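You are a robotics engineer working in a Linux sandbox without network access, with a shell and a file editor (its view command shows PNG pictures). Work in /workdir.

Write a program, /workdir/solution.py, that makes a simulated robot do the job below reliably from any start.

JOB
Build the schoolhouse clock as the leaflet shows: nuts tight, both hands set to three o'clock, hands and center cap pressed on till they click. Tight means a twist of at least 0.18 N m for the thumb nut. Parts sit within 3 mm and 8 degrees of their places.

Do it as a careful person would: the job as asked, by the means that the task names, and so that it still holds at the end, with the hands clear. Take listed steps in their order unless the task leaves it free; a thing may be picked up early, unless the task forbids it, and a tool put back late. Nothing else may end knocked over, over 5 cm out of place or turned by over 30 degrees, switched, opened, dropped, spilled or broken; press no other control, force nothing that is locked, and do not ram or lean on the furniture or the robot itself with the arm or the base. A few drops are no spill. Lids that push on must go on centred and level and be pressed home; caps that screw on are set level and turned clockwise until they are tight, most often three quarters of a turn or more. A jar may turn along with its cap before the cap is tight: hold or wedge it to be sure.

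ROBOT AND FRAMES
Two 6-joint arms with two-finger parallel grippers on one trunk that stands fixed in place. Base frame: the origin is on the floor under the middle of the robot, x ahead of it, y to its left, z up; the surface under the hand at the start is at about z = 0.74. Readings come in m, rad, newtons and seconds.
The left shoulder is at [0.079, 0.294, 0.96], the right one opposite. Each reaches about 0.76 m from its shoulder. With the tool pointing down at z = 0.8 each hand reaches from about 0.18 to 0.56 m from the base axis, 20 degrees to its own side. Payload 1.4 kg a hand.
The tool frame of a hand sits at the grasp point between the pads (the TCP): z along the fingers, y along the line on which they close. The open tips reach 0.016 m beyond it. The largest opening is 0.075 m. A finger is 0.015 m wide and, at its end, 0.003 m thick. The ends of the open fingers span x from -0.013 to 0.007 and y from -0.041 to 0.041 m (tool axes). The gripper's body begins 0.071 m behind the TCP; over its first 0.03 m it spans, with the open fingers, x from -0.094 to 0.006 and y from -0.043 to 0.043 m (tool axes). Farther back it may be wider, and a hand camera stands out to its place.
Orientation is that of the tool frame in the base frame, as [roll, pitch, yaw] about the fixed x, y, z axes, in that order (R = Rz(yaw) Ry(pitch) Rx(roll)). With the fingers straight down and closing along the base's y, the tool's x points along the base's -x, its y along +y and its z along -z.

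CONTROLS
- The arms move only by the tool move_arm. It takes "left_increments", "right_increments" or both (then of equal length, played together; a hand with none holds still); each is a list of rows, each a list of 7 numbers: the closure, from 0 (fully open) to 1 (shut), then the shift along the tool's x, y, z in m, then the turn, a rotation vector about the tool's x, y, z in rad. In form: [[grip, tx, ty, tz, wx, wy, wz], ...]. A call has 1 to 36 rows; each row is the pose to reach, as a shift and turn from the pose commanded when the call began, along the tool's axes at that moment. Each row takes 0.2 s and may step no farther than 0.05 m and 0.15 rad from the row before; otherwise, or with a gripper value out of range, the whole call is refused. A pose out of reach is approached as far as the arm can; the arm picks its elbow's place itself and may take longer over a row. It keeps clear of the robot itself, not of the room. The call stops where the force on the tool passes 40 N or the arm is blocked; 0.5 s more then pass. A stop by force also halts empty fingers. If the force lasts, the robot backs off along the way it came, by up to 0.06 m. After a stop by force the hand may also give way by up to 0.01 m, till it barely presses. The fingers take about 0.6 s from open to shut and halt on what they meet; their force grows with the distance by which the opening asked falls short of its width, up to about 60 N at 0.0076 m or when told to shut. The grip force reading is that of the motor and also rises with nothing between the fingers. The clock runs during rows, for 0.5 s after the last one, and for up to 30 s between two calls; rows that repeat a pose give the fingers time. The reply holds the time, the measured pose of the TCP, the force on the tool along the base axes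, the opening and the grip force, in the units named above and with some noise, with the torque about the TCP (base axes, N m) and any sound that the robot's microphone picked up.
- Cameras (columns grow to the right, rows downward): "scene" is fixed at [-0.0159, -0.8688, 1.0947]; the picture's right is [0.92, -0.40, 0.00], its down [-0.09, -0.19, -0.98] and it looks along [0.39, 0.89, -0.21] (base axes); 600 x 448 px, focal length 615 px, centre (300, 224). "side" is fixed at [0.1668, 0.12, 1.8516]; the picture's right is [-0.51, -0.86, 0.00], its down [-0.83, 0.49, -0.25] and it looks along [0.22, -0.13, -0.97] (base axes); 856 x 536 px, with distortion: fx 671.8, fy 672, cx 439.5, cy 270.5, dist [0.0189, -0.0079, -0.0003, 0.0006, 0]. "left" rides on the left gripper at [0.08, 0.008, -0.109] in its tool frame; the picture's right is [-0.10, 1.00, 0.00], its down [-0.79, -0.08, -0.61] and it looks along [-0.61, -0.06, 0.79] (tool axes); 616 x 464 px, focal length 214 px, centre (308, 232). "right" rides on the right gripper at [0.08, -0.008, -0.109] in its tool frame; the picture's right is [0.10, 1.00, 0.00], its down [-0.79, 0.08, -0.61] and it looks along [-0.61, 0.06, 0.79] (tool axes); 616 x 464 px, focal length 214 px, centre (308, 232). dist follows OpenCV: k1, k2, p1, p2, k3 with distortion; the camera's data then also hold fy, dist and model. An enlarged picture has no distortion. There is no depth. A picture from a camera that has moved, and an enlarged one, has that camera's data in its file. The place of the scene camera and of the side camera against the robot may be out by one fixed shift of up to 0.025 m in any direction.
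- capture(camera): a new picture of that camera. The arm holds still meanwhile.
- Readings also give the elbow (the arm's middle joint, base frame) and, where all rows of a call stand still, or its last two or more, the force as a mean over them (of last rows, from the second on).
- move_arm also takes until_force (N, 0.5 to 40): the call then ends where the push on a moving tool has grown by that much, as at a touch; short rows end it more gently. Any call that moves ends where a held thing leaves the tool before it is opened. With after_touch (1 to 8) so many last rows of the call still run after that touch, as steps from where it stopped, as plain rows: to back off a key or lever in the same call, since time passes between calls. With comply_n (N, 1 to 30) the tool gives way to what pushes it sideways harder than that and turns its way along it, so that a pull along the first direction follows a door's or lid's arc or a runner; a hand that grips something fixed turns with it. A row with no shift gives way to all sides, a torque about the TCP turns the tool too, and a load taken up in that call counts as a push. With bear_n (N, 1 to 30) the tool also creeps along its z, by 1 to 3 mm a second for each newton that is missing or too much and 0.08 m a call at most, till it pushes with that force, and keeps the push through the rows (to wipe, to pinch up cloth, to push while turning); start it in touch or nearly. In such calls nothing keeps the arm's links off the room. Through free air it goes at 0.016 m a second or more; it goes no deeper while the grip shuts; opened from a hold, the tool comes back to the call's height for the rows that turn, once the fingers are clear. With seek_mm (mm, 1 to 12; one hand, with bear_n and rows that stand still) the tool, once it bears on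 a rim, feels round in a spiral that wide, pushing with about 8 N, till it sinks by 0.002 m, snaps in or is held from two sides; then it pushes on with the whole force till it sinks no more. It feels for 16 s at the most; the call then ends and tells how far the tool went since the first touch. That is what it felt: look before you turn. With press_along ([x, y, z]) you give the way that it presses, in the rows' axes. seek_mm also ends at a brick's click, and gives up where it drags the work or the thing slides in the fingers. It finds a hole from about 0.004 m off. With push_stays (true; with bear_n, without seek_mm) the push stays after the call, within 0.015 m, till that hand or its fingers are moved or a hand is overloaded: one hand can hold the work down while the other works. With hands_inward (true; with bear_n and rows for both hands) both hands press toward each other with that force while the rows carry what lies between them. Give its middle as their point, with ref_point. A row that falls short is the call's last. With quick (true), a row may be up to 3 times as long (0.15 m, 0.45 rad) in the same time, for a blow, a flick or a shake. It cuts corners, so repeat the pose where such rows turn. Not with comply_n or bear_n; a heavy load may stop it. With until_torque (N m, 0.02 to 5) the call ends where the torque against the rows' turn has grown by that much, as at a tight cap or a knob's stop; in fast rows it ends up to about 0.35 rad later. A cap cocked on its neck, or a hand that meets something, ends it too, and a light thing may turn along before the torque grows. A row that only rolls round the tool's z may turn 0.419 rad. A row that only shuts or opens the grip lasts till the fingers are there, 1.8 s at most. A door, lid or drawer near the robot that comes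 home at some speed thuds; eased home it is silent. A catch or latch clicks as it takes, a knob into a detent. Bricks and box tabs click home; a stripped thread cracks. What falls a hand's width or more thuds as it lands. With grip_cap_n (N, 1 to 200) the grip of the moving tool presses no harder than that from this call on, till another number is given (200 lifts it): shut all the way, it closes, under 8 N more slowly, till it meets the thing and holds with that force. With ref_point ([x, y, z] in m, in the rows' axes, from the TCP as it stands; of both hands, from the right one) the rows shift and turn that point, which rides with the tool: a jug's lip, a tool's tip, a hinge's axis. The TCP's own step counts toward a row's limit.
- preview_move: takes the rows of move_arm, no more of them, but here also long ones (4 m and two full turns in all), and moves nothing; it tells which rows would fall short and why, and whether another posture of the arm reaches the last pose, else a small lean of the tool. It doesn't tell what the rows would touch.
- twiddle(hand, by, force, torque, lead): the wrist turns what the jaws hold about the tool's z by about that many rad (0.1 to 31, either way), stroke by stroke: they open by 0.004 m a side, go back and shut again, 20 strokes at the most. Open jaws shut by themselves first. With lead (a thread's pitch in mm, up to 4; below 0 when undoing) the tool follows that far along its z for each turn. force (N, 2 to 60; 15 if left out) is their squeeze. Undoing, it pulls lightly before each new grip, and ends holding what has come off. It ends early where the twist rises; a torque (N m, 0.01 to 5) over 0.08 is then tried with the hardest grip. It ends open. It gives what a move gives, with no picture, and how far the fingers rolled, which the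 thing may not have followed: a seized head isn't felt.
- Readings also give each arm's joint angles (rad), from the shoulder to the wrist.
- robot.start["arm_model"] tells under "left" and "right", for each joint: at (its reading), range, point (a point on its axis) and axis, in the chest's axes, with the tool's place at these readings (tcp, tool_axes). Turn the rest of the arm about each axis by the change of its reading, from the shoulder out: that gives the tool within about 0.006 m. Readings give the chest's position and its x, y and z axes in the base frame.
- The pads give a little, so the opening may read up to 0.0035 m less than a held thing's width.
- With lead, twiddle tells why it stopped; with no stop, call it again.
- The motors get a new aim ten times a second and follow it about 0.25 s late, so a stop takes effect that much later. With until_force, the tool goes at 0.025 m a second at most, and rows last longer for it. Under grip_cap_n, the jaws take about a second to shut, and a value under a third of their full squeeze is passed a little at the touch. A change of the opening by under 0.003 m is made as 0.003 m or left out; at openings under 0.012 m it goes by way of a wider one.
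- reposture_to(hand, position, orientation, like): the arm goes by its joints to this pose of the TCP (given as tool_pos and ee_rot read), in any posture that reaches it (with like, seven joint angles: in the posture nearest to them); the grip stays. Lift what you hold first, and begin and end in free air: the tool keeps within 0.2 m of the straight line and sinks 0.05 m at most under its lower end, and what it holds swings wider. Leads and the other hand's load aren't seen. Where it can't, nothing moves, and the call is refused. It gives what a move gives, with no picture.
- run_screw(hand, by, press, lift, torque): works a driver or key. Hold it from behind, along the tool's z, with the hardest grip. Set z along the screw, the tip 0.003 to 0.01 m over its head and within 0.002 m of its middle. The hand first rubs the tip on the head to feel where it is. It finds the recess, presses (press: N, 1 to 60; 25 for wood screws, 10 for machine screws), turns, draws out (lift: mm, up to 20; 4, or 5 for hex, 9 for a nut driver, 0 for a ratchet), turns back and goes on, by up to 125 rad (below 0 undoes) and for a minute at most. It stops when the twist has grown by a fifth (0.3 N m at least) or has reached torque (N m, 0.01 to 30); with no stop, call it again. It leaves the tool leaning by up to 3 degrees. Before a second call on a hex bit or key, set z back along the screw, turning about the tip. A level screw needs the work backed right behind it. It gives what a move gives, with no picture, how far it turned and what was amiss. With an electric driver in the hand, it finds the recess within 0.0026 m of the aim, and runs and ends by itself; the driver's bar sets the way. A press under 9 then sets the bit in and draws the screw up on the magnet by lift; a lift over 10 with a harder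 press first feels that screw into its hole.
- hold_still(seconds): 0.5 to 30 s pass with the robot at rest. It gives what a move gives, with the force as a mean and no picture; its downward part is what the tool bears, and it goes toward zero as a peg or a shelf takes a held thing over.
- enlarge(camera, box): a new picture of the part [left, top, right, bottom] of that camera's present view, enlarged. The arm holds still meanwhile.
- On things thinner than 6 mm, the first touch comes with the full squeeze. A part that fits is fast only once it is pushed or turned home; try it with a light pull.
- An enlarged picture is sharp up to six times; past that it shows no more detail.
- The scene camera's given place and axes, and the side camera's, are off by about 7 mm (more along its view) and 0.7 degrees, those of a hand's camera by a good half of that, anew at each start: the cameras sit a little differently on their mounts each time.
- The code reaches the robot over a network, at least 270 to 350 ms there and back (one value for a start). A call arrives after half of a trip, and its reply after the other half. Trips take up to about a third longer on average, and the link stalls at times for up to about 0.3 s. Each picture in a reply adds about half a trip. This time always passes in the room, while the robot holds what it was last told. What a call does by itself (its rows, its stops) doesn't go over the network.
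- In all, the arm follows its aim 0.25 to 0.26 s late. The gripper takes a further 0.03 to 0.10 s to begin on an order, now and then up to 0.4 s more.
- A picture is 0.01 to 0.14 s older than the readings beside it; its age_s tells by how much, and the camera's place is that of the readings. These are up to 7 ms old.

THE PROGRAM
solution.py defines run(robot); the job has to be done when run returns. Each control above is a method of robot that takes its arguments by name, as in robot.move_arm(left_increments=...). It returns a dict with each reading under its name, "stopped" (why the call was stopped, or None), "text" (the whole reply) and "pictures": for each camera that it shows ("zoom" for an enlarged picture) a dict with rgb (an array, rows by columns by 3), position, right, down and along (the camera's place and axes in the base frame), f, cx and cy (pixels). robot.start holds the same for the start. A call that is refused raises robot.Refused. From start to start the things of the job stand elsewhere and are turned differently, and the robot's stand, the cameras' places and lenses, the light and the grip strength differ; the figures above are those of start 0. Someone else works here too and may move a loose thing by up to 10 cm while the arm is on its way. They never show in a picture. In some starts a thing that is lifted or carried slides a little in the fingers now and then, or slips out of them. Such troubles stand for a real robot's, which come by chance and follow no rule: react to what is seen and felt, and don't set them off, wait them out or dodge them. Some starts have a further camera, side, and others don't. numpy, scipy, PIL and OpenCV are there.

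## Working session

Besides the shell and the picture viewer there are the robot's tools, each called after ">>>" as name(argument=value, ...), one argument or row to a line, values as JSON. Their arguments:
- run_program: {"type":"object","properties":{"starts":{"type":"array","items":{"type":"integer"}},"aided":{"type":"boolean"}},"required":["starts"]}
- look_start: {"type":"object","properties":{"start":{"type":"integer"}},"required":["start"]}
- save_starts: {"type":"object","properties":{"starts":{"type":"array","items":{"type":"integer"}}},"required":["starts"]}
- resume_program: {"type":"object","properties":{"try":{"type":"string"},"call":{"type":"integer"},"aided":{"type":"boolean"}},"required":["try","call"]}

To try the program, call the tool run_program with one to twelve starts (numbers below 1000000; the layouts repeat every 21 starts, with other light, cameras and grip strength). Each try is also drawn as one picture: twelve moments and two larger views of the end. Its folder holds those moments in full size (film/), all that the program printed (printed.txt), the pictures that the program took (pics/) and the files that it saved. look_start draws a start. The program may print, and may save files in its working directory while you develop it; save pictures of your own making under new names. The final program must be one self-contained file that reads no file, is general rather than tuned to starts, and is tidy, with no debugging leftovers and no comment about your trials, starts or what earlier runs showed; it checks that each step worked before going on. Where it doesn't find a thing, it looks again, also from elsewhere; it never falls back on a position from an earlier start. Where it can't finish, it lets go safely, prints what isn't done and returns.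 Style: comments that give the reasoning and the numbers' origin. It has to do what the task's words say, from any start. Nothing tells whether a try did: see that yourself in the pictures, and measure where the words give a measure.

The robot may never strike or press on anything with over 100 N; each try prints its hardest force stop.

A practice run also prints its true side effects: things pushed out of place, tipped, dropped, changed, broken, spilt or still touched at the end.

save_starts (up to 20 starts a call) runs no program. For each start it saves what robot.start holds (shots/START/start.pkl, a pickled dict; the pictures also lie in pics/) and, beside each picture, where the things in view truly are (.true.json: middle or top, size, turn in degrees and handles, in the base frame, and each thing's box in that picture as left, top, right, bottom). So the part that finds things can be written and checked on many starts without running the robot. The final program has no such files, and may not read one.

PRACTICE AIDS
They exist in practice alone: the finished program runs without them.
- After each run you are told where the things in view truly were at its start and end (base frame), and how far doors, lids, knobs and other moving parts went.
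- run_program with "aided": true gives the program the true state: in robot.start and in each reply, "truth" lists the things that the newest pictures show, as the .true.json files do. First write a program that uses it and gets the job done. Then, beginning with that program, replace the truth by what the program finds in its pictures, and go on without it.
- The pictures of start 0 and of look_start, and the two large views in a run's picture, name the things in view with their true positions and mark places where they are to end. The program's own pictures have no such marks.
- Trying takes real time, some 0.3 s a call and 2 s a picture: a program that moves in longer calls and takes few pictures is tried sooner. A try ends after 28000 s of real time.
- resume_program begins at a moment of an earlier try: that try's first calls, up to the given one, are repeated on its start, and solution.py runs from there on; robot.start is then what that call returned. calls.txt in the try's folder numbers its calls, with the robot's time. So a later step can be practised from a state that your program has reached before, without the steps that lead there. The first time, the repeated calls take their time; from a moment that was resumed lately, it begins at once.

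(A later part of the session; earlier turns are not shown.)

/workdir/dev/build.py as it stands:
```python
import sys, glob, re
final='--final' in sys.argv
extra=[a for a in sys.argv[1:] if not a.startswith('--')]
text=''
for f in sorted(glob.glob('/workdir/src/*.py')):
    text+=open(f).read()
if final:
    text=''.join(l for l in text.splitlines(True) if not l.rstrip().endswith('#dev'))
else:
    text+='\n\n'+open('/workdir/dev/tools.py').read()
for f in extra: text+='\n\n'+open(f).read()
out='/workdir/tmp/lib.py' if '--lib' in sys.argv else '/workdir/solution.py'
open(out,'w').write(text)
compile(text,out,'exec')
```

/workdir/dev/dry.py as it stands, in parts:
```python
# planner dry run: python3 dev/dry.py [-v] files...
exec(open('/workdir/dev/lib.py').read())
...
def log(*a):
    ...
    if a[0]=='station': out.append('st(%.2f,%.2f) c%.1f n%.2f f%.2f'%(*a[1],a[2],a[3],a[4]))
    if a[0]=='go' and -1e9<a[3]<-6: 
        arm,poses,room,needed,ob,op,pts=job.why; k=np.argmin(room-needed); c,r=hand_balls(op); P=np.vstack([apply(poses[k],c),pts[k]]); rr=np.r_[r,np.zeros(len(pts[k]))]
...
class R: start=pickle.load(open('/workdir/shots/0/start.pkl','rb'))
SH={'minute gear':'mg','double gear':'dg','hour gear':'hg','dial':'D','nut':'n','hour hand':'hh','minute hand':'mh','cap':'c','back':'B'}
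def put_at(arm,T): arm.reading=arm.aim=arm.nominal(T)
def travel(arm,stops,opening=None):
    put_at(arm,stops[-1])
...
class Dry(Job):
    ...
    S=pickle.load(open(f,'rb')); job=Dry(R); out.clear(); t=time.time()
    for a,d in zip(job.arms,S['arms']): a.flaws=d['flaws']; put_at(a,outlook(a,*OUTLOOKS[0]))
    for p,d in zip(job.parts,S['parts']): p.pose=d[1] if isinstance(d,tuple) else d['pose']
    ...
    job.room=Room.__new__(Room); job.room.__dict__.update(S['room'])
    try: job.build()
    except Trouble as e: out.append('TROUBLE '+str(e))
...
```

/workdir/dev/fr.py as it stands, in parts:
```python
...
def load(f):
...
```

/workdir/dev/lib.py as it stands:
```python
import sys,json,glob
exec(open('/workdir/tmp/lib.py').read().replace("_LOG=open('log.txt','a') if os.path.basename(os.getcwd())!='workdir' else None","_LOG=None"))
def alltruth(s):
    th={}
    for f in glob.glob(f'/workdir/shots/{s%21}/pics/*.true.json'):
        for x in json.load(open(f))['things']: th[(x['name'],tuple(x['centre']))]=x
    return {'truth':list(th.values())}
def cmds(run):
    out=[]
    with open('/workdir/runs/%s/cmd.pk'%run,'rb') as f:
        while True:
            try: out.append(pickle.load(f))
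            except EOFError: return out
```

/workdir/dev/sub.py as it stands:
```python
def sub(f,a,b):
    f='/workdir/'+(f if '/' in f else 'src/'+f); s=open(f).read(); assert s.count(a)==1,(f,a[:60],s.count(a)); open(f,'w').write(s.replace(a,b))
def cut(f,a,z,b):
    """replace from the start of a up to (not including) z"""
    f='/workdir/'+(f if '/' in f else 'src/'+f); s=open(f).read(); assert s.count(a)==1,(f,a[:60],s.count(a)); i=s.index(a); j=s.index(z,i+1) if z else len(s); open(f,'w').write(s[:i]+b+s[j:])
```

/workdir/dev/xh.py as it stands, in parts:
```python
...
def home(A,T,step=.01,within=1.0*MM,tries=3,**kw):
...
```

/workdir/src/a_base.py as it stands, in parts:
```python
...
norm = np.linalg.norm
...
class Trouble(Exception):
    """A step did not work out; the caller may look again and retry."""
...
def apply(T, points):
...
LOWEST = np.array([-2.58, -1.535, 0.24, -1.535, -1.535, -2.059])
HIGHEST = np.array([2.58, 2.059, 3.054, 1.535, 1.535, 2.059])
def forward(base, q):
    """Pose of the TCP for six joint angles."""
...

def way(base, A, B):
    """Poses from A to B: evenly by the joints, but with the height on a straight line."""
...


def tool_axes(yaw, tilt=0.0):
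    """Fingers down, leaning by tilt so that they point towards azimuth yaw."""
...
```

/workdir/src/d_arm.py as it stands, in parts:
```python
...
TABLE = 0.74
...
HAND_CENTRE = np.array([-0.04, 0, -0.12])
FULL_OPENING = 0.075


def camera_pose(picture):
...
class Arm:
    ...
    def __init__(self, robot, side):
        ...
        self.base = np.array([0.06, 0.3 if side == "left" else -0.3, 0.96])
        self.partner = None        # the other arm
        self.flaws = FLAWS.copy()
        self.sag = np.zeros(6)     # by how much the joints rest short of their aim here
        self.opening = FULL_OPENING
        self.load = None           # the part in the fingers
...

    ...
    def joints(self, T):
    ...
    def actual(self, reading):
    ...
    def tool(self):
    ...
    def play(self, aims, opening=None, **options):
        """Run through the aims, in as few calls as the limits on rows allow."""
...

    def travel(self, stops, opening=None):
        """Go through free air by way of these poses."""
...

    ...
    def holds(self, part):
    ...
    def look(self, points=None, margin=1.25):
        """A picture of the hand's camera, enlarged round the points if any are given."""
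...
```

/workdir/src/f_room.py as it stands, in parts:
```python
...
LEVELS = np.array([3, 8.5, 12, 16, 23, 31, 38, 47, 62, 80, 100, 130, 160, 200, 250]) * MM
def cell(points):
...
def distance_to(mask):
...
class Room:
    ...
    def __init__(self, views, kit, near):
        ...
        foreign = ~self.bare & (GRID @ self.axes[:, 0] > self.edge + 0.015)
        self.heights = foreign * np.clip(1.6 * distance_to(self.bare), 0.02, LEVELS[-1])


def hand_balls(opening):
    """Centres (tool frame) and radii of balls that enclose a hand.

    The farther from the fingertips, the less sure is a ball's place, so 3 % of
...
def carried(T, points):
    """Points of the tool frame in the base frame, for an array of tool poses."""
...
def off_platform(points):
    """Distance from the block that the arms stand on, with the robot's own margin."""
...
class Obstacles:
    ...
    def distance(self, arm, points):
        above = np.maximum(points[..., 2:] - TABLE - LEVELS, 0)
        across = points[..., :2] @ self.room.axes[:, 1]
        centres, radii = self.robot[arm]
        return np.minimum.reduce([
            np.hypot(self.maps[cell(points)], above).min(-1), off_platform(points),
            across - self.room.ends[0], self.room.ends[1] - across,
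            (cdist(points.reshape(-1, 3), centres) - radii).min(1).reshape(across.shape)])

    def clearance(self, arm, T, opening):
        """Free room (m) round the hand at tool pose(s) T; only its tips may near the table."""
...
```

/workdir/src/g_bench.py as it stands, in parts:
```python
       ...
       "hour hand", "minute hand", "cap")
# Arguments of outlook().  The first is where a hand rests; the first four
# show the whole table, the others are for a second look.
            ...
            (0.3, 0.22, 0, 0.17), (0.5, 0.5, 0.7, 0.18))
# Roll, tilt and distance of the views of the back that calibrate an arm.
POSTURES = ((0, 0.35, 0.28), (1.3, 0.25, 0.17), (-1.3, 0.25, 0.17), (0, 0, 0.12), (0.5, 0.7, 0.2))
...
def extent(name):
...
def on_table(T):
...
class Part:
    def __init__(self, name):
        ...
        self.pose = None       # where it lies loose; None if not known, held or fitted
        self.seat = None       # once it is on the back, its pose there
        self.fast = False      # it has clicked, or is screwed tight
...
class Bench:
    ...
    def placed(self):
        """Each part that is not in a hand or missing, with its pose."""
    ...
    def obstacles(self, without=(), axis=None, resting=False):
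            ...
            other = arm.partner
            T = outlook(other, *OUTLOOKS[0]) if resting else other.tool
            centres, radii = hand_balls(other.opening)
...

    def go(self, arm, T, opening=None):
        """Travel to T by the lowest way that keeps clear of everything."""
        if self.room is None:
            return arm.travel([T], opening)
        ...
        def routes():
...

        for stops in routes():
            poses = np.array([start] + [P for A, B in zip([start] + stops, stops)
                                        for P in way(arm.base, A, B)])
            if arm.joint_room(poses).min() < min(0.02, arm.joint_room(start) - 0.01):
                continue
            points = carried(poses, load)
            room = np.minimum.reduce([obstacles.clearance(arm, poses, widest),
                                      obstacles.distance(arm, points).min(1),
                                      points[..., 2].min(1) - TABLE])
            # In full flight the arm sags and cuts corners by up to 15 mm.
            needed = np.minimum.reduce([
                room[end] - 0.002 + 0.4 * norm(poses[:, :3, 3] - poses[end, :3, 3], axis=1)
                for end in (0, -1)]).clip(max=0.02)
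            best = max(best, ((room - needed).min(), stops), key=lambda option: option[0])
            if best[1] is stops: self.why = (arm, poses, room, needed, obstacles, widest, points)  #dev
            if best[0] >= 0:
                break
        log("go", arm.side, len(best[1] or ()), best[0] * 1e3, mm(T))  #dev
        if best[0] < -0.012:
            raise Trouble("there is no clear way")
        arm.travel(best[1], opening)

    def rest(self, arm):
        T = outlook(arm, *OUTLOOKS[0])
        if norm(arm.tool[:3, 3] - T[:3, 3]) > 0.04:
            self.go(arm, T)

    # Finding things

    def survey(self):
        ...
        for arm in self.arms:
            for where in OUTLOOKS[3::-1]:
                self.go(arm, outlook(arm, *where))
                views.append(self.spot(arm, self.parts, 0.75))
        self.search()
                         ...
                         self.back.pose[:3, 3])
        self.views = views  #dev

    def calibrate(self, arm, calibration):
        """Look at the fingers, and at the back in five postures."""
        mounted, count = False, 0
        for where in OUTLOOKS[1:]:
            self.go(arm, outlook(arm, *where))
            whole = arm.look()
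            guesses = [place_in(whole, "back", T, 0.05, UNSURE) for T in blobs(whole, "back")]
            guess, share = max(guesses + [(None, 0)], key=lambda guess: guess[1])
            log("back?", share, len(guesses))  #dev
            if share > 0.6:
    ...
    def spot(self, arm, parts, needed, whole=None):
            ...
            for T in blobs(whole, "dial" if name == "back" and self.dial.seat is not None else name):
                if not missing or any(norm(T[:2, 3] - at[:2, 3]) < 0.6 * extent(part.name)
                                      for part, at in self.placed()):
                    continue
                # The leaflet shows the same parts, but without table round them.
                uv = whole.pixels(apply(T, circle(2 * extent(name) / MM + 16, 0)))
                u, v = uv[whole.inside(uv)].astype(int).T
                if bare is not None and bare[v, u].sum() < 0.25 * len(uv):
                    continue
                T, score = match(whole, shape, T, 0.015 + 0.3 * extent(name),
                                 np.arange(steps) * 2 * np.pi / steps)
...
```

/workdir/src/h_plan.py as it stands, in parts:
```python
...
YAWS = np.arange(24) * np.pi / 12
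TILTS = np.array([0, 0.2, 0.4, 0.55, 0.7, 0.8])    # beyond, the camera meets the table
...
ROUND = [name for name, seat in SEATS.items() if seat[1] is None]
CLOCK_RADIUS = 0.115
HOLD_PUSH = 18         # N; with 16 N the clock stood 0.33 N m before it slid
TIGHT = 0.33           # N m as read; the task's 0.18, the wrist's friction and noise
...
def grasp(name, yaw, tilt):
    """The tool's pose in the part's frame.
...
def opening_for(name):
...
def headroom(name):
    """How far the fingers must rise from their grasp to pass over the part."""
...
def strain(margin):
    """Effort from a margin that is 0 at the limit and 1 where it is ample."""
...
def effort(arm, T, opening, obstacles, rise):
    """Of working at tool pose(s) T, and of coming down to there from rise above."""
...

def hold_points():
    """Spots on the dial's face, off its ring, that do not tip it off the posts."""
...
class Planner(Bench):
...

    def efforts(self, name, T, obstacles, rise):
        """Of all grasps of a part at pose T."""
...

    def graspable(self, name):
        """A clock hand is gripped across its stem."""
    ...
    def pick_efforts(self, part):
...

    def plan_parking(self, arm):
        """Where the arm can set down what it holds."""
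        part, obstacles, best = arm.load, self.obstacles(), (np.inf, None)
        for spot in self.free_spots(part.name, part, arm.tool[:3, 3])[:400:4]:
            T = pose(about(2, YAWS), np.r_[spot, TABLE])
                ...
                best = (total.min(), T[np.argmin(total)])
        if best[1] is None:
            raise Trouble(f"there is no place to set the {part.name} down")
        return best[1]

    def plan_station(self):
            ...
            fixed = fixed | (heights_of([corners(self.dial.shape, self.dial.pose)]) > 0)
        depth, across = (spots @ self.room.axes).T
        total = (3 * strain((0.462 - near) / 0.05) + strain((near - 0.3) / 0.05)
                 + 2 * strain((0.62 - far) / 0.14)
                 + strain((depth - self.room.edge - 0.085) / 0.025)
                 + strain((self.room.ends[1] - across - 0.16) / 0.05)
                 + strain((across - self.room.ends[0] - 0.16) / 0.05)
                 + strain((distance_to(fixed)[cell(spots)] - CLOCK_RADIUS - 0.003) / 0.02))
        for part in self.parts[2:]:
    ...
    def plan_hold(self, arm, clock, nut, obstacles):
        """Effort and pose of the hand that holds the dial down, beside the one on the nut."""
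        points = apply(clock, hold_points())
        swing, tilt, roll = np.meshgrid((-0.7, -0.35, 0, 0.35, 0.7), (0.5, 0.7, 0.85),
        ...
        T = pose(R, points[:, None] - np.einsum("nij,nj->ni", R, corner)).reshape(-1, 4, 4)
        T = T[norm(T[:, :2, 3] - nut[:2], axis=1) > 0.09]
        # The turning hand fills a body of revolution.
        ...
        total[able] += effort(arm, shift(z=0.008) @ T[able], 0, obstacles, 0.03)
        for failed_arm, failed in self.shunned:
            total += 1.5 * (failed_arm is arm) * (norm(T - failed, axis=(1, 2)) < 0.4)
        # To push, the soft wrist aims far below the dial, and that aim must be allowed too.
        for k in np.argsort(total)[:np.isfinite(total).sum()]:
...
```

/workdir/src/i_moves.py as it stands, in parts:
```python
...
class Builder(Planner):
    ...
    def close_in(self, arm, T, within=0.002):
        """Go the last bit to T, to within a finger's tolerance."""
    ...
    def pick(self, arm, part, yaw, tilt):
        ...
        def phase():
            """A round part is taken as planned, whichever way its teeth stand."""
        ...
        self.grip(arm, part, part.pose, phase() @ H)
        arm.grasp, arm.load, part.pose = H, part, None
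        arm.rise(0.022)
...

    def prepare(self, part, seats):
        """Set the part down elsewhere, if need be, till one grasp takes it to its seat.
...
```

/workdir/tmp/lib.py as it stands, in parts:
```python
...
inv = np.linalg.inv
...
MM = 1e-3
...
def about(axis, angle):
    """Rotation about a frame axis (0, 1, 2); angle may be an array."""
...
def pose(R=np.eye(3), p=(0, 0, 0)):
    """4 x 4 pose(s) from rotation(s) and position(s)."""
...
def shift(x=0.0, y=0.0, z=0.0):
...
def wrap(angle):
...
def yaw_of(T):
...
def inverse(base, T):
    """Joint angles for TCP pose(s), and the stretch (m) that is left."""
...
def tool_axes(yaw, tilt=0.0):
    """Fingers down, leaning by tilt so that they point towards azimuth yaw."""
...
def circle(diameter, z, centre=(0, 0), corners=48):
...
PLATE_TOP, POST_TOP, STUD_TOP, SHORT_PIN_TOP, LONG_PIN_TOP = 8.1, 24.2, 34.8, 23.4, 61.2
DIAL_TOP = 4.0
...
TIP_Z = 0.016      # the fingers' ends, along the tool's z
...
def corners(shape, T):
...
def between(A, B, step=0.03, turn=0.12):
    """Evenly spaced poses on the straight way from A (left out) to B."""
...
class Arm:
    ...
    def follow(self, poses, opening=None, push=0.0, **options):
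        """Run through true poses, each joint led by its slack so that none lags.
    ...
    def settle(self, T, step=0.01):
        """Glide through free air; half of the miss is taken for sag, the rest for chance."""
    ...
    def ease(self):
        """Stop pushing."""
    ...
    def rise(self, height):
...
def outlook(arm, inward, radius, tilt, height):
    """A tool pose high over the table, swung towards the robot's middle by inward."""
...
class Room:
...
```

```bash
cd /workdir; PYTHONPATH=dev python3 - <<'E'
from sub import *
cut('a_base.py','def way(base, A, B):','def tool_axes','')
cut('d_arm.py','    def travel(self, stops, opening=None):','        self.sag = np.zeros(6)\n        if norm','''    def route(self, stops, pace=1.0):
        """Aims by way of these poses: evenly by the joints, the height on straight lines."""
        aims = [self.aim]
        for B in map(self.nominal, stops):
            A = aims[-1]
            a, b = self.joints(A), self.joints(B)
            n = 2 + int(max(norm(B[:3, 3] - A[:3, 3]) / 0.03, norm(b - a) / 0.12) / pace)
            for t in (1 - np.cos(np.arange(1, n + 1) * np.pi / n)) / 2:
                T = forward(self.base, a + t * (b - a))
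                T[2, 3] = A[2, 3] + t * (B[2, 3] - A[2, 3])
                aims.append(forward(self.base, np.clip(self.joints(T), LOWEST + 0.01, HIGHEST - 0.01)))
        return aims[1:]

    def travel(self, stops, opening=None, pace=1.0):
        """Go through free air by way of these poses."""
        self.play(self.route(stops, pace), opening)
''')
sub('d_arm.py','''        self.partner = None        # the other arm
''','''        self.partner = None        # the other arm
        self.home = outlook(self, 0.35, *HOME)      # where it waits
''')
sub('d_arm.py','''FULL_OPENING = 0.075
''','''FULL_OPENING = 0.075
HOME = (0.16, 0, 0.26)     # radius, tilt and height of a waiting hand
''')
cut('g_bench.py','# Arguments of outlook()','# Roll, tilt and distance','''# Arguments of outlook().  The first three show the whole table, the others are
# for a second look.  All are swung inward, since a wall may be 50 mm beside a shoulder.
OUTLOOKS = ((0.6, 0.26, 0.3, 0.24), (0.55, 0.42, 0.6, 0.22), (0.2, 0.24, 0.3, 0.26),
            (0.3, 0.36, 0.45, 0.2), (0.8, 0.34, 0.3, 0.17), (0.3, 0.22, 0, 0.17),
            (0.5, 0.5, 0.7, 0.18))
''')
sub('g_bench.py',"T = outlook(other, *OUTLOOKS[0]) if resting else other.tool","T = other.home if resting else other.tool")
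cut('g_bench.py','    def go(self, arm, T, opening=None):','        if self.room is None:','''    def go(self, arm, T, opening=None):
        """Travel to T by the lowest way that keeps clear of everything."""
''')
cut('g_bench.py','        for stops in routes():','    # Finding things','''        for stops in routes():
            poses = np.array([start] + [arm.actual(aim) for aim in arm.route(stops)])
            points = carried(poses, load)
            room = np.minimum.reduce([obstacles.clearance(arm, poses, widest),
                                      obstacles.distance(arm, points).min(1),
                                      points[..., 2].min(1) - TABLE])
            # In full flight the arm sags and cuts corners by up to 15 mm.
            needed = np.minimum.reduce([
                room[end] - 0.002 + 0.4 * norm(poses[:, :3, 3] - poses[end, :3, 3], axis=1)
                for end in (0, -1)]).clip(max=0.02)
            touches = room.min() < min(room[0], room[-1], 0.004) - 0.002
            best = max(best, ((room - needed).min() - touches, stops), key=lambda option: option[0])
            if best[1] is stops: self.why = (arm, poses, room, needed, obstacles, widest, points)  #dev
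            if best[0] >= 0:
                break
        log("go", arm.side, len(best[1] or ()), best[0] * 1e3, mm(T))  #dev
        if best[0] < -1 and T is not arm.home:
            raise Trouble("there is no clear way")
        arm.travel(best[1], opening, 1 if best[0] > -0.004 else 0.4)

    def rest(self, arm):
        if norm(arm.tool[:3, 3] - arm.home[:3, 3]) > 0.04:
            self.go(arm, arm.home)

''')
sub('g_bench.py','''            for where in OUTLOOKS[3::-1]:
                self.go(arm, outlook(arm, *where))
''','''            for T in [outlook(arm, *where) for where in OUTLOOKS[2::-1]] + [arm.home]:
                self.go(arm, T)
''')
sub('g_bench.py','''        self.views = views  #dev
''','''        self.views = views  #dev
        self.spread_homes()

    def spread_homes(self):
        """Let each hand wait as far from the other as the walls allow."""
        for arm in self.arms:
            for inward in np.arange(0, 0.7, 0.05):
                arm.home = outlook(arm, inward, *HOME)
                if self.room.off_walls(apply(arm.home, hand_balls(FULL_OPENING)[0])).min() > 0.05:
                    break
''')
s=open('/workdir/src/g_bench.py').read(); s=s.replace('OUTLOOKS[1:]','OUTLOOKS'); open('/workdir/src/g_bench.py','w').write(s)
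sub('f_room.py','''        self.heights = foreign * np.clip(1.6 * distance_to(self.bare), 0.02, LEVELS[-1])
''','''        self.heights = foreign * np.clip(1.6 * distance_to(self.bare), 0.02, LEVELS[-1])

    def off_walls(self, points):
        across = points[..., :2] @ self.axes[:, 1]
        return np.minimum(across - self.ends[0], self.ends[1] - across)
''')
cut('f_room.py','        across = points[..., :2] @ self.room.axes[:, 1]','    def clearance','''        centres, radii = self.robot[arm]
        return np.minimum.reduce([
            np.hypot(self.maps[cell(points)], above).min(-1),
            off_platform(points), self.room.off_walls(points),
            (cdist(points.reshape(-1, 3), centres) - radii).min(1).reshape(points.shape[:-1])])

''')
sub('h_plan.py','''        depth, across = (spots @ self.room.axes).T
''','')
sub('h_plan.py','''                 + strain((depth - self.room.edge - 0.085) / 0.025)
                 + strain((self.room.ends[1] - across - 0.16) / 0.05)
                 + strain((across - self.room.ends[0] - 0.16) / 0.05)
''','''                 + strain((spots @ self.room.axes[:, 0] - self.room.edge - 0.085) / 0.025)
                 + strain((self.room.off_walls(spots) - 0.16) / 0.05)
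''')
sub('g_bench.py','''                if not missing or any(norm(T[:2, 3] - at[:2, 3]) < 0.6 * extent(part.name)
                                      for part, at in self.placed()):
''','''                if not missing or any(
                        norm(T[:2, 3] - at[:2, 3]) < (1.7 if part.name == name else 0.6)
                        * extent(part.name) for part, at in self.placed()):
''')
sub('g_bench.py','''        self.seat = None       # once''','''        self.origin = None     # where it lay before it was picked up
        self.seat = None       # once''')
sub('i_moves.py',"arm.grasp, arm.load, part.pose = H, part, None","arm.grasp, arm.load, part.origin, part.pose = H, part, on_table(part.pose @ phase()), None")
sub('h_plan.py','''        """Where the arm can set down what it holds."""
        part, obstacles, best = arm.load, self.obstacles(), (np.inf, None)
''','''        """Where the arm can set down what it holds; if nowhere else, where it took it."""
        part, obstacles, best = arm.load, self.obstacles(), (np.inf, arm.load.origin)
''')
sub('h_plan.py','''        if best[1] is None:
            raise Trouble(f"there is no place to set the {part.name} down")
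''','')
sub('dev/dry.py',"put_at(a,outlook(a,*OUTLOOKS[0]))","put_at(a,a.home)")
sub('dev/dry.py',"def travel(arm,stops,opening=None):","def travel(arm,stops,opening=None,pace=1):")
sub('dev/dry.py',"    try: job.build()","    job.spread_homes()\n    try: job.build()")
sub('dev/dry.py',"if a[0]=='go' and -1e9<a[3]<-6:","if a[0]=='go' and -1e9<a[3]<-8:")
E
cat > dev/dryall.sh <<'E'
#!/bin/bash
cd /workdir; python3 dev/build.py --lib; ls ${@:-runs/037*/cp-1.pkl runs/036*/cp-1.pkl} | OMP_NUM_THREADS=1 xargs -P 2 -n 3 python3 dev/dry.py | sort -s -k1,1 --stable | cat
E
sed -i 's/ | sort.*//' dev/dryall.sh; chmod +x dev/dryall.sh; dev/dryall.sh runs/037_start3[69]/cp-1.pkl runs/036_start2[3457]/cp-1.pkl
```

```text
036_start23 st(0.41,0.09) c1.0 n0.41 f0.53 mg:L0> n:L0> hh:L0> B:L0> mg:L0 dg:L7 hg:L6 D:L0 n:L0 gap37 TURN75 n:L0 gap43 n:R6> n:R0 gap34 hh:L0 mh:L0 TROUBLE the cap cannot be reached 4s
036_start27 st(0.37,-0.05) c0.5 n0.39 f0.47 n:R0> hh:R2> B:L0> mg:R2 dg:R4 hg:R4 D:L2 n:R0 gap42 n:R0 
   !go-13 [21/27 room 7 need 20 ball [ -44.    0. -240.] at [ 349.  101. 1059.] d 7 ends 13 20 wall [-0.69  0.35]]
  > n:L0 gap37 TURN-59 n:R0 
   !go-9 [14/18 room 11 need 20 ball [ -44.    0. -240.] at [ 350.   96. 1059.] d 11 ends 22 21 wall [-0.69  0.35]]
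  > n:L0 gap38 hh:R0 mh:L0 TROUBLE the cap cannot be reached 5s
037_start36 st(0.40,0.03) c1.2 n0.43 f0.47 n:L0> mh:R0> B:L4> mg:R2 dg:L7 hg:R6 D:L0 n:L0 gap43 n:R8> n:R0 gap33 n:R7> n:R0 gap36 hh:R0 mh:R0 c:R0 3s
036_start24 st(0.40,0.10) c0.2 n0.39 f0.52 B:L0> mg:L6 dg:R4 hg:R4 D:L0 n:L0 gap25 n:R0> n:L0 gap23 TURN-45 n:L4> n:R0 gap39 hh:R7> hh:L0 mh:L0 c:L0 4s
037_start39 st(0.40,-0.09) c0.6 n0.40 f0.51 hg:R0> mh:L0> B:R4> mg:R8> mg:R0 dg:R0 hg:R0 D:L4 n:R0 gap36 TURN-59 n:R0 gap43 n:L0 gap31 TROUBLE the hour hand cannot be reached 4s
036_start25 st(0.41,0.11) c0.6 n0.40 f0.54 n:L0> B:L0> mg:L4 dg:L6 hg:L6 D:L0 n:L0 gap39 n:R0 gap26 TURN45 n:L0 gap38 hh:R7> hh:L0 mh:L0 c:R8> c:L0 4s
```

```bash
cd /workdir; PYTHONPATH=dev python3 - <<'E'
from sub import *
sub('h_plan.py','''CLOCK_RADIUS = 0.115
''','''# Where a fingertip rests on a part to drag it: how far before its axis, and how
# high (mm).  The minute gear would topple.
TOUCHES = {"back": (50, PLATE_TOP), "dial": (45, DIAL_TOP), "double gear": (16, 6),
           "hour gear": (19, 6), "nut": (2, 10), "hour hand": (0, 3), "minute hand": (0, 6),
           "cap": (0, 10.4)}
CLOCK_RADIUS = 0.115
''')
sub('h_plan.py','''def hold_points():''','''def touch_poses(points, azimuth, swings, tilts, rolls, opening=0.0):
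    """Leaning tool poses whose lowest fingertip corner is at one of the points."""
    swing, tilt, roll = np.meshgrid(swings, tilts, rolls)
    R = (tool_axes(azimuth + swing, tilt) @ about(2, roll)).reshape(-1, 3, 3)
    corner = np.c_[np.clip(-5 * R[:, 2, :2], -1, 1) * (0.006, 0.003 + opening / 2),
                   np.full(len(R), TIP_Z)]
    return pose(R, points[:, None] - np.einsum("nij,nj->ni", R, corner)).reshape(-1, 4, 4)


def hold_points():''')
cut('h_plan.py','        points = apply(clock, hold_points())','        T = T[norm(T[:, :2, 3] - nut[:2]','''        T = touch_poses(apply(clock, hold_points()), arm.azimuth(clock[:3, 3]),
                        (-0.7, -0.35, 0, 0.35, 0.7), (0.5, 0.7, 0.85), (-1.5, -0.8, 0, 0.8, 1.5))
''')
sub('h_plan.py','''    def plan_parking(self, arm):''','''    def plan_drag(self, part):
        """How a fingertip draws a part to where it can be gripped.

        With the camera rolled to the side, the hand can lie nearly flat and
        reaches 8 cm farther than it grips.  Gives the arm, the opening, the
        tool's pose and the way, or None.
        """
        name, options, best = part.name, [], (np.inf, None)
        obstacles = self.obstacles([part], resting=True)
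        before, height = np.array(TOUCHES[name]) * MM
        for arm in self.arms:
            azimuth = arm.azimuth(part.pose[:3, 3])
            point = part.pose[:3, 3] + about(2, azimuth) @ (-before, 0, height)
            for opening, tilts in ((0, (0.3, 0.5, 0.7, 0.8, 0.9)), (FULL_OPENING, (1, 1.1, 1.2))):
                T = touch_poses(point[None], azimuth, (-0.25, 0, 0.25), tilts,
                                (-1.85, -1.6, -1.2, 1.2, 1.6, 1.85), opening)
                total = effort(arm, T, opening, obstacles, 0.025) + 1 + T[:, 2, 2]
                total += self.bad_marks(arm, T)
                options += [(total[k], arm, opening, T[k]) for k in np.argsort(total)[:6]]
        ways = about(2, YAWS) @ (1, 0, 0) * np.array([0.03, 0.05, 0.075, 0.1, 0.13])[:, None, None]
        outline, steps = corners(part.shape, part.pose)[::4], np.linspace(0, 1, 9)[1:, None]
        start = obstacles.distance(self.arms[0], outline).min()
        for way in ways.reshape(-1, 3):
            T = shift(*way) @ part.pose
            room = obstacles.distance(self.arms[0], outline + (steps * way)[:, None]).min()
            if room < min(0.008, start - 0.001) or not self.room.bare[cell(outline + way)].all():
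                continue
            # A finger that leans can pull, but would skid if it pushed.
            drags = [(own + effort(arm, pose(p=steps[1::2] * way) @ tool, opening, obstacles, 0.025).max(),
                      arm, opening, tool, way) for own, arm, opening, tool in options
                     if np.isfinite(own) and way[:2] @ tool[:2, 2] < -0.6 * norm(way) * norm(tool[:2, 2])]
            drag = min(drags + [(np.inf,)], key=lambda option: option[0])
            if drag[0] < best[0]:
                picks = self.efforts(name, T, obstacles, headroom(name) + 0.01) + self.graspable(name)
                total = drag[0] + 3 * norm(way) + min(picks.min(), 6 + 10 * (way @ drag[3][:3, 2]))
                best = min(best, (total, drag[1:]), key=lambda option: option[0])
        log("DRAG?", name, best[0], min(o[0] for o in options))  #dev
        return best[1]

    def plan_parking(self, arm):''')
cut('h_plan.py','    def efforts(self, name, T, obstacles, rise):','    def graspable','''    def bad_marks(self, arm, T):
        """Extra effort for tool pose(s) like those that have failed."""
        return sum(1.5 * (norm(T[..., :3, 3] - failed[:3, 3], axis=-1) < 0.02)
                   * (norm(T[..., :3, :3] - failed[:3, :3], axis=(-1, -2)) < 0.45)
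                   for whose, failed in self.shunned if whose is arm)

    def efforts(self, name, T, obstacles, rise):
        """Of all grasps of a part at pose T."""
        tools = T @ grasp(name, YAWS[:, None], TILTS + np.zeros((24, 1)))
        return np.array([effort(arm, tools, opening_for(name), obstacles, rise) + 0.3 * TILTS
                         + 0.05 * np.minimum(arm.joints(tools)[..., 5] ** 2, 4)
                         + self.bad_marks(arm, tools) for arm in self.arms])

''')
sub('h_plan.py','''        for failed_arm, failed in self.shunned:
            total += 1.5 * (failed_arm is arm) * (norm(T - failed, axis=(1, 2)) < 0.4)
''','''        total += self.bad_marks(arm, T)
''')
sub('i_moves.py','''    def prepare(self, part, seats):''','''    def drag(self, part, arm, opening, T, way):
        """Draw a part over the table, with a fingertip on it at tool pose T."""
        log("DRAG", part.name, arm.side, opening, arm.joints(T), way * 1e3)  #dev
        self.shunned.append((arm, T))
        T = shift(*-part.pose[:3, 3]) @ T

        def tool(*offset):
            return shift(*part.pose[:3, 3] + offset) @ T

        self.rest(arm.partner)
        self.go(arm, tool(0, 0, 0.03), opening)
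        self.watch(arm)
        self.locate(arm, part, 0.012)
        arm.settle(tool(0, 0, 0.018))
        self.locate(arm, part, 0.004)
        self.close_in(arm, tool(0, 0, 0.01))
        arm.follow([tool(0, 0, z * MM) for z in (7, 4, 2, 0, 0, 0)], push=(0, 0, 0, 0, 1, DRAG_PUSH))
        log("   touch", mm(inv(tool(0, 0, 0)) @ arm.tool), (arm.tool - tool(0, 0, 0))[:3, 3] * 1e3, arm.reply[arm.side + "_ft_force"])  #dev
        snap("touch", arm.look(corners(part.shape, part.pose), 3), (part.shape, part.pose))  #dev
        start = arm.tool
        arm.follow(between(tool(0, 0, 0), tool(*way), 0.005), push=DRAG_PUSH)
        log("   dragged", (arm.tool - start)[:3, 3] * 1e3, arm.reply[arm.side + "_ft_force"], said(arm.reply))  #dev
        part.pose = on_table(shift(*(arm.tool - start)[:3, 3]) @ part.pose)
        snap("dragged", arm.look(corners(part.shape, part.pose), 3), (part.shape, part.pose))  #dev
        arm.ease()
        arm.rise(0.03)
        # It may have turned, or stayed behind.
        part.pose = None
        self.spot(arm, [part], 0.66)
        self.search()

    def prepare(self, part, seats):''')
sub('h_plan.py','HOLD_PUSH = 18','DRAG_PUSH = 2\nHOLD_PUSH = 18')
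E
cat > tmp/dragplan.py <<'E'
import sys; sys.argv=sys.argv[:1]
exec(open('/workdir/dev/dry.py').read())
for f,names in (('037_start38',('hour gear','nut')),('037_start26',('dial',)),('037_start28',('dial',)),('036_start23',('cap',)),('036_start27',('cap',)),('037_start39',('hour hand','double gear'))):
    S=pickle.load(open('/workdir/runs/%s/cp-1.pkl'%f,'rb')); job=Dry(R)
    for a,d in zip(job.arms,S['arms']): a.flaws=d['flaws']; put_at(a,a.home)
    for p,d in zip(job.parts,S['parts']): p.pose=d[1] if isinstance(d,tuple) else d['pose']
    job.room=Room.__new__(Room); job.room.__dict__.update(S['room']); job.spread_homes()
    for p in job.parts:
        e=job.pick_efforts(p).min()
        if e>1.5 or p.name in names:
            t=time.time(); r=job.plan_drag(p) if p.name in TOUCHES else None
            print(f,p.name,mm(p.pose)[:2],'pick %.1f'%e, r and (r[0].side,r[1],'tilt %.2f'%np.arccos(-r[2][2,2]),r[0].joints(r[2]),'str %.0f'%(inverse(r[0].base,r[2])[1]*1e3),r[3]*1e3),'%.1fs'%(time.time()-t))
E
python3 dev/build.py --lib; python3 tmp/dragplan.py
```

```text
037_start38 hour gear [706.83 -94.95] pick inf ('right', 0, 'tilt 0.70', array([ 0.39,  1.23,  1.02,  0.2 , -0.05,  1.54]), 'str 38', array([-28.98,  -7.76,   0.  ])) 0.3s
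037_start38 nut [401.54 -31.85] pick 0.0 ('left', 0, 'tilt 0.30', array([-0.64,  0.79,  1.68,  0.4 , -0.11,  1.49]), 'str 128', array([-15.  ,  25.98,   0.  ])) 0.3s
037_start38 nut [ 684.44 -174.67] pick 0.4 ('right', 0, 'tilt 0.70', array([ 0.28,  1.11,  1.24,  0.09, -0.05,  1.54]), 'str 63', array([-30.,   0.,   0.])) 0.2s
037_start38 nut [740.9  -15.84] pick inf ('right', 0.075, 'tilt 1.20', array([ 0.38,  1.44,  0.77, -0.26,  0.24,  1.3 ]), 'str 18', array([-125.57,  -33.65,    0.  ])) 0.1s
037_start38 minute hand [418.74 376.87] pick inf ('left', 0, 'tilt 0.70', array([-0.03,  0.5 ,  2.48, -0.48,  0.31, -0.81]), 'str 292', array([ -7.76, -28.98,   0.  ])) 0.1s
037_start26 dial [667.43  -4.37] pick inf ('right', 0, 'tilt 0.50', array([ 0.53,  1.2 ,  0.97,  0.47, -0.04,  1.79]), 'str 34', array([-28.98,   7.76,   0.  ])) 0.3s
037_start28 dial [714.83  83.89] pick inf ('left', 0, 'tilt 0.70', array([-0.28,  1.16,  1.11,  0.18,  0.14,  1.37]), 'str 48', array([-50.,   0.,   0.])) 0.2s
036_start23 cap [820.81 410.68] pick inf None 0.0s
036_start27 cap [632.22 -42.92] pick inf ('left', 0, 'tilt 0.80', array([-0.41,  1.3 ,  0.92,  0.16, -0.27,  1.33]), 'str 29', array([-25. ,  43.3,   0. ])) 0.1s
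037_start39 double gear [ 564.36 -204.45] pick 0.1 ('right', 0, 'tilt 0.30', array([ 0.29,  0.85,  1.57,  0.43, -0.03,  1.51]), 'str 110', array([-15.  , -25.98,   0.  ])) 0.2s
037_start39 hour hand [645.42  -5.43] pick inf ('right', 0, 'tilt 0.70', array([ 0.39,  1.21,  1.06,  0.17,  0.05, -1.54]), 'str 42', array([-37.5 , -64.95,   0.  ])) 0.2s
```

```bash
cd /workdir; grep "spot cap" runs/036_start23/log.txt | cut -c1-100; PYTHONPATH=dev python3 - <<'E'
from sub import *
sub('f_room.py','''    def off_walls(self, points):''','''    def surrounds(self, name, T):
        """Whether there is table round this place; the leaflet's drawings have none."""
        return self.bare[cell(apply(T, circle(2 * extent(name) / MM + 40, 0)))].mean() > 0.25

    def off_walls(self, points):''')
cut('g_bench.py','''        self.search()
        self.room = Room(views''','''        self.views = views  #dev''','''        for _ in range(2):
            self.search()
            self.room = Room(views, [(part.shape, T) for part, T in self.placed()],
                             self.back.pose[:3, 3])
            for part, T in self.placed():
                if not self.room.surrounds(part.name, T):
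                    log("false", part.name, mm(T))  #dev
                    part.pose = None
        self.search()
''')
sub('g_bench.py','''                if bare is not None and bare[v, u].sum() < 0.25 * len(uv):
                    continue
''','''                if (bare is not None and bare[v, u].sum() < 0.25 * len(uv)
                        or self.room and not self.room.surrounds(name, T)):
                    continue
''')
E
cat > dev/x21.py <<'E'
def run(robot):
    job=Job(Counted(robot))
    try:
        job.attempt(job.survey); checkpoint(job,-1)
        for p in job.parts:
            for k in range(3):
                e=job.pick_efforts(p).min()
                if (e>2 or k==0 and p.name in('cap','hour hand')) and p.name in TOUCHES:
                    r=job.plan_drag(p)
                    if r:
                        a=p.pose
                        try: job.drag(p,*r)
                        except Trouble as t: print(t); job.recover()
                        print(p.name,'%.1f'%e,'way',r[3][:2]*1e3,'moved',(p.pose-a)[:2,3]*1e3,'turn %.0f'%np.degrees(wrap(yaw_of(p.pose)-yaw_of(a))))
    except Trouble as t: print(t)
E
python3 dev/build.py dev/x21.py
```

```text
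  37.9 spot cap 0.553 0.234 [372.02 107.93 739.97   0.    -0.    -5.84]
  48.2 spot cap 0.627 0.774 [820.81 410.68 740.18   0.    -0.01   4.83]
```

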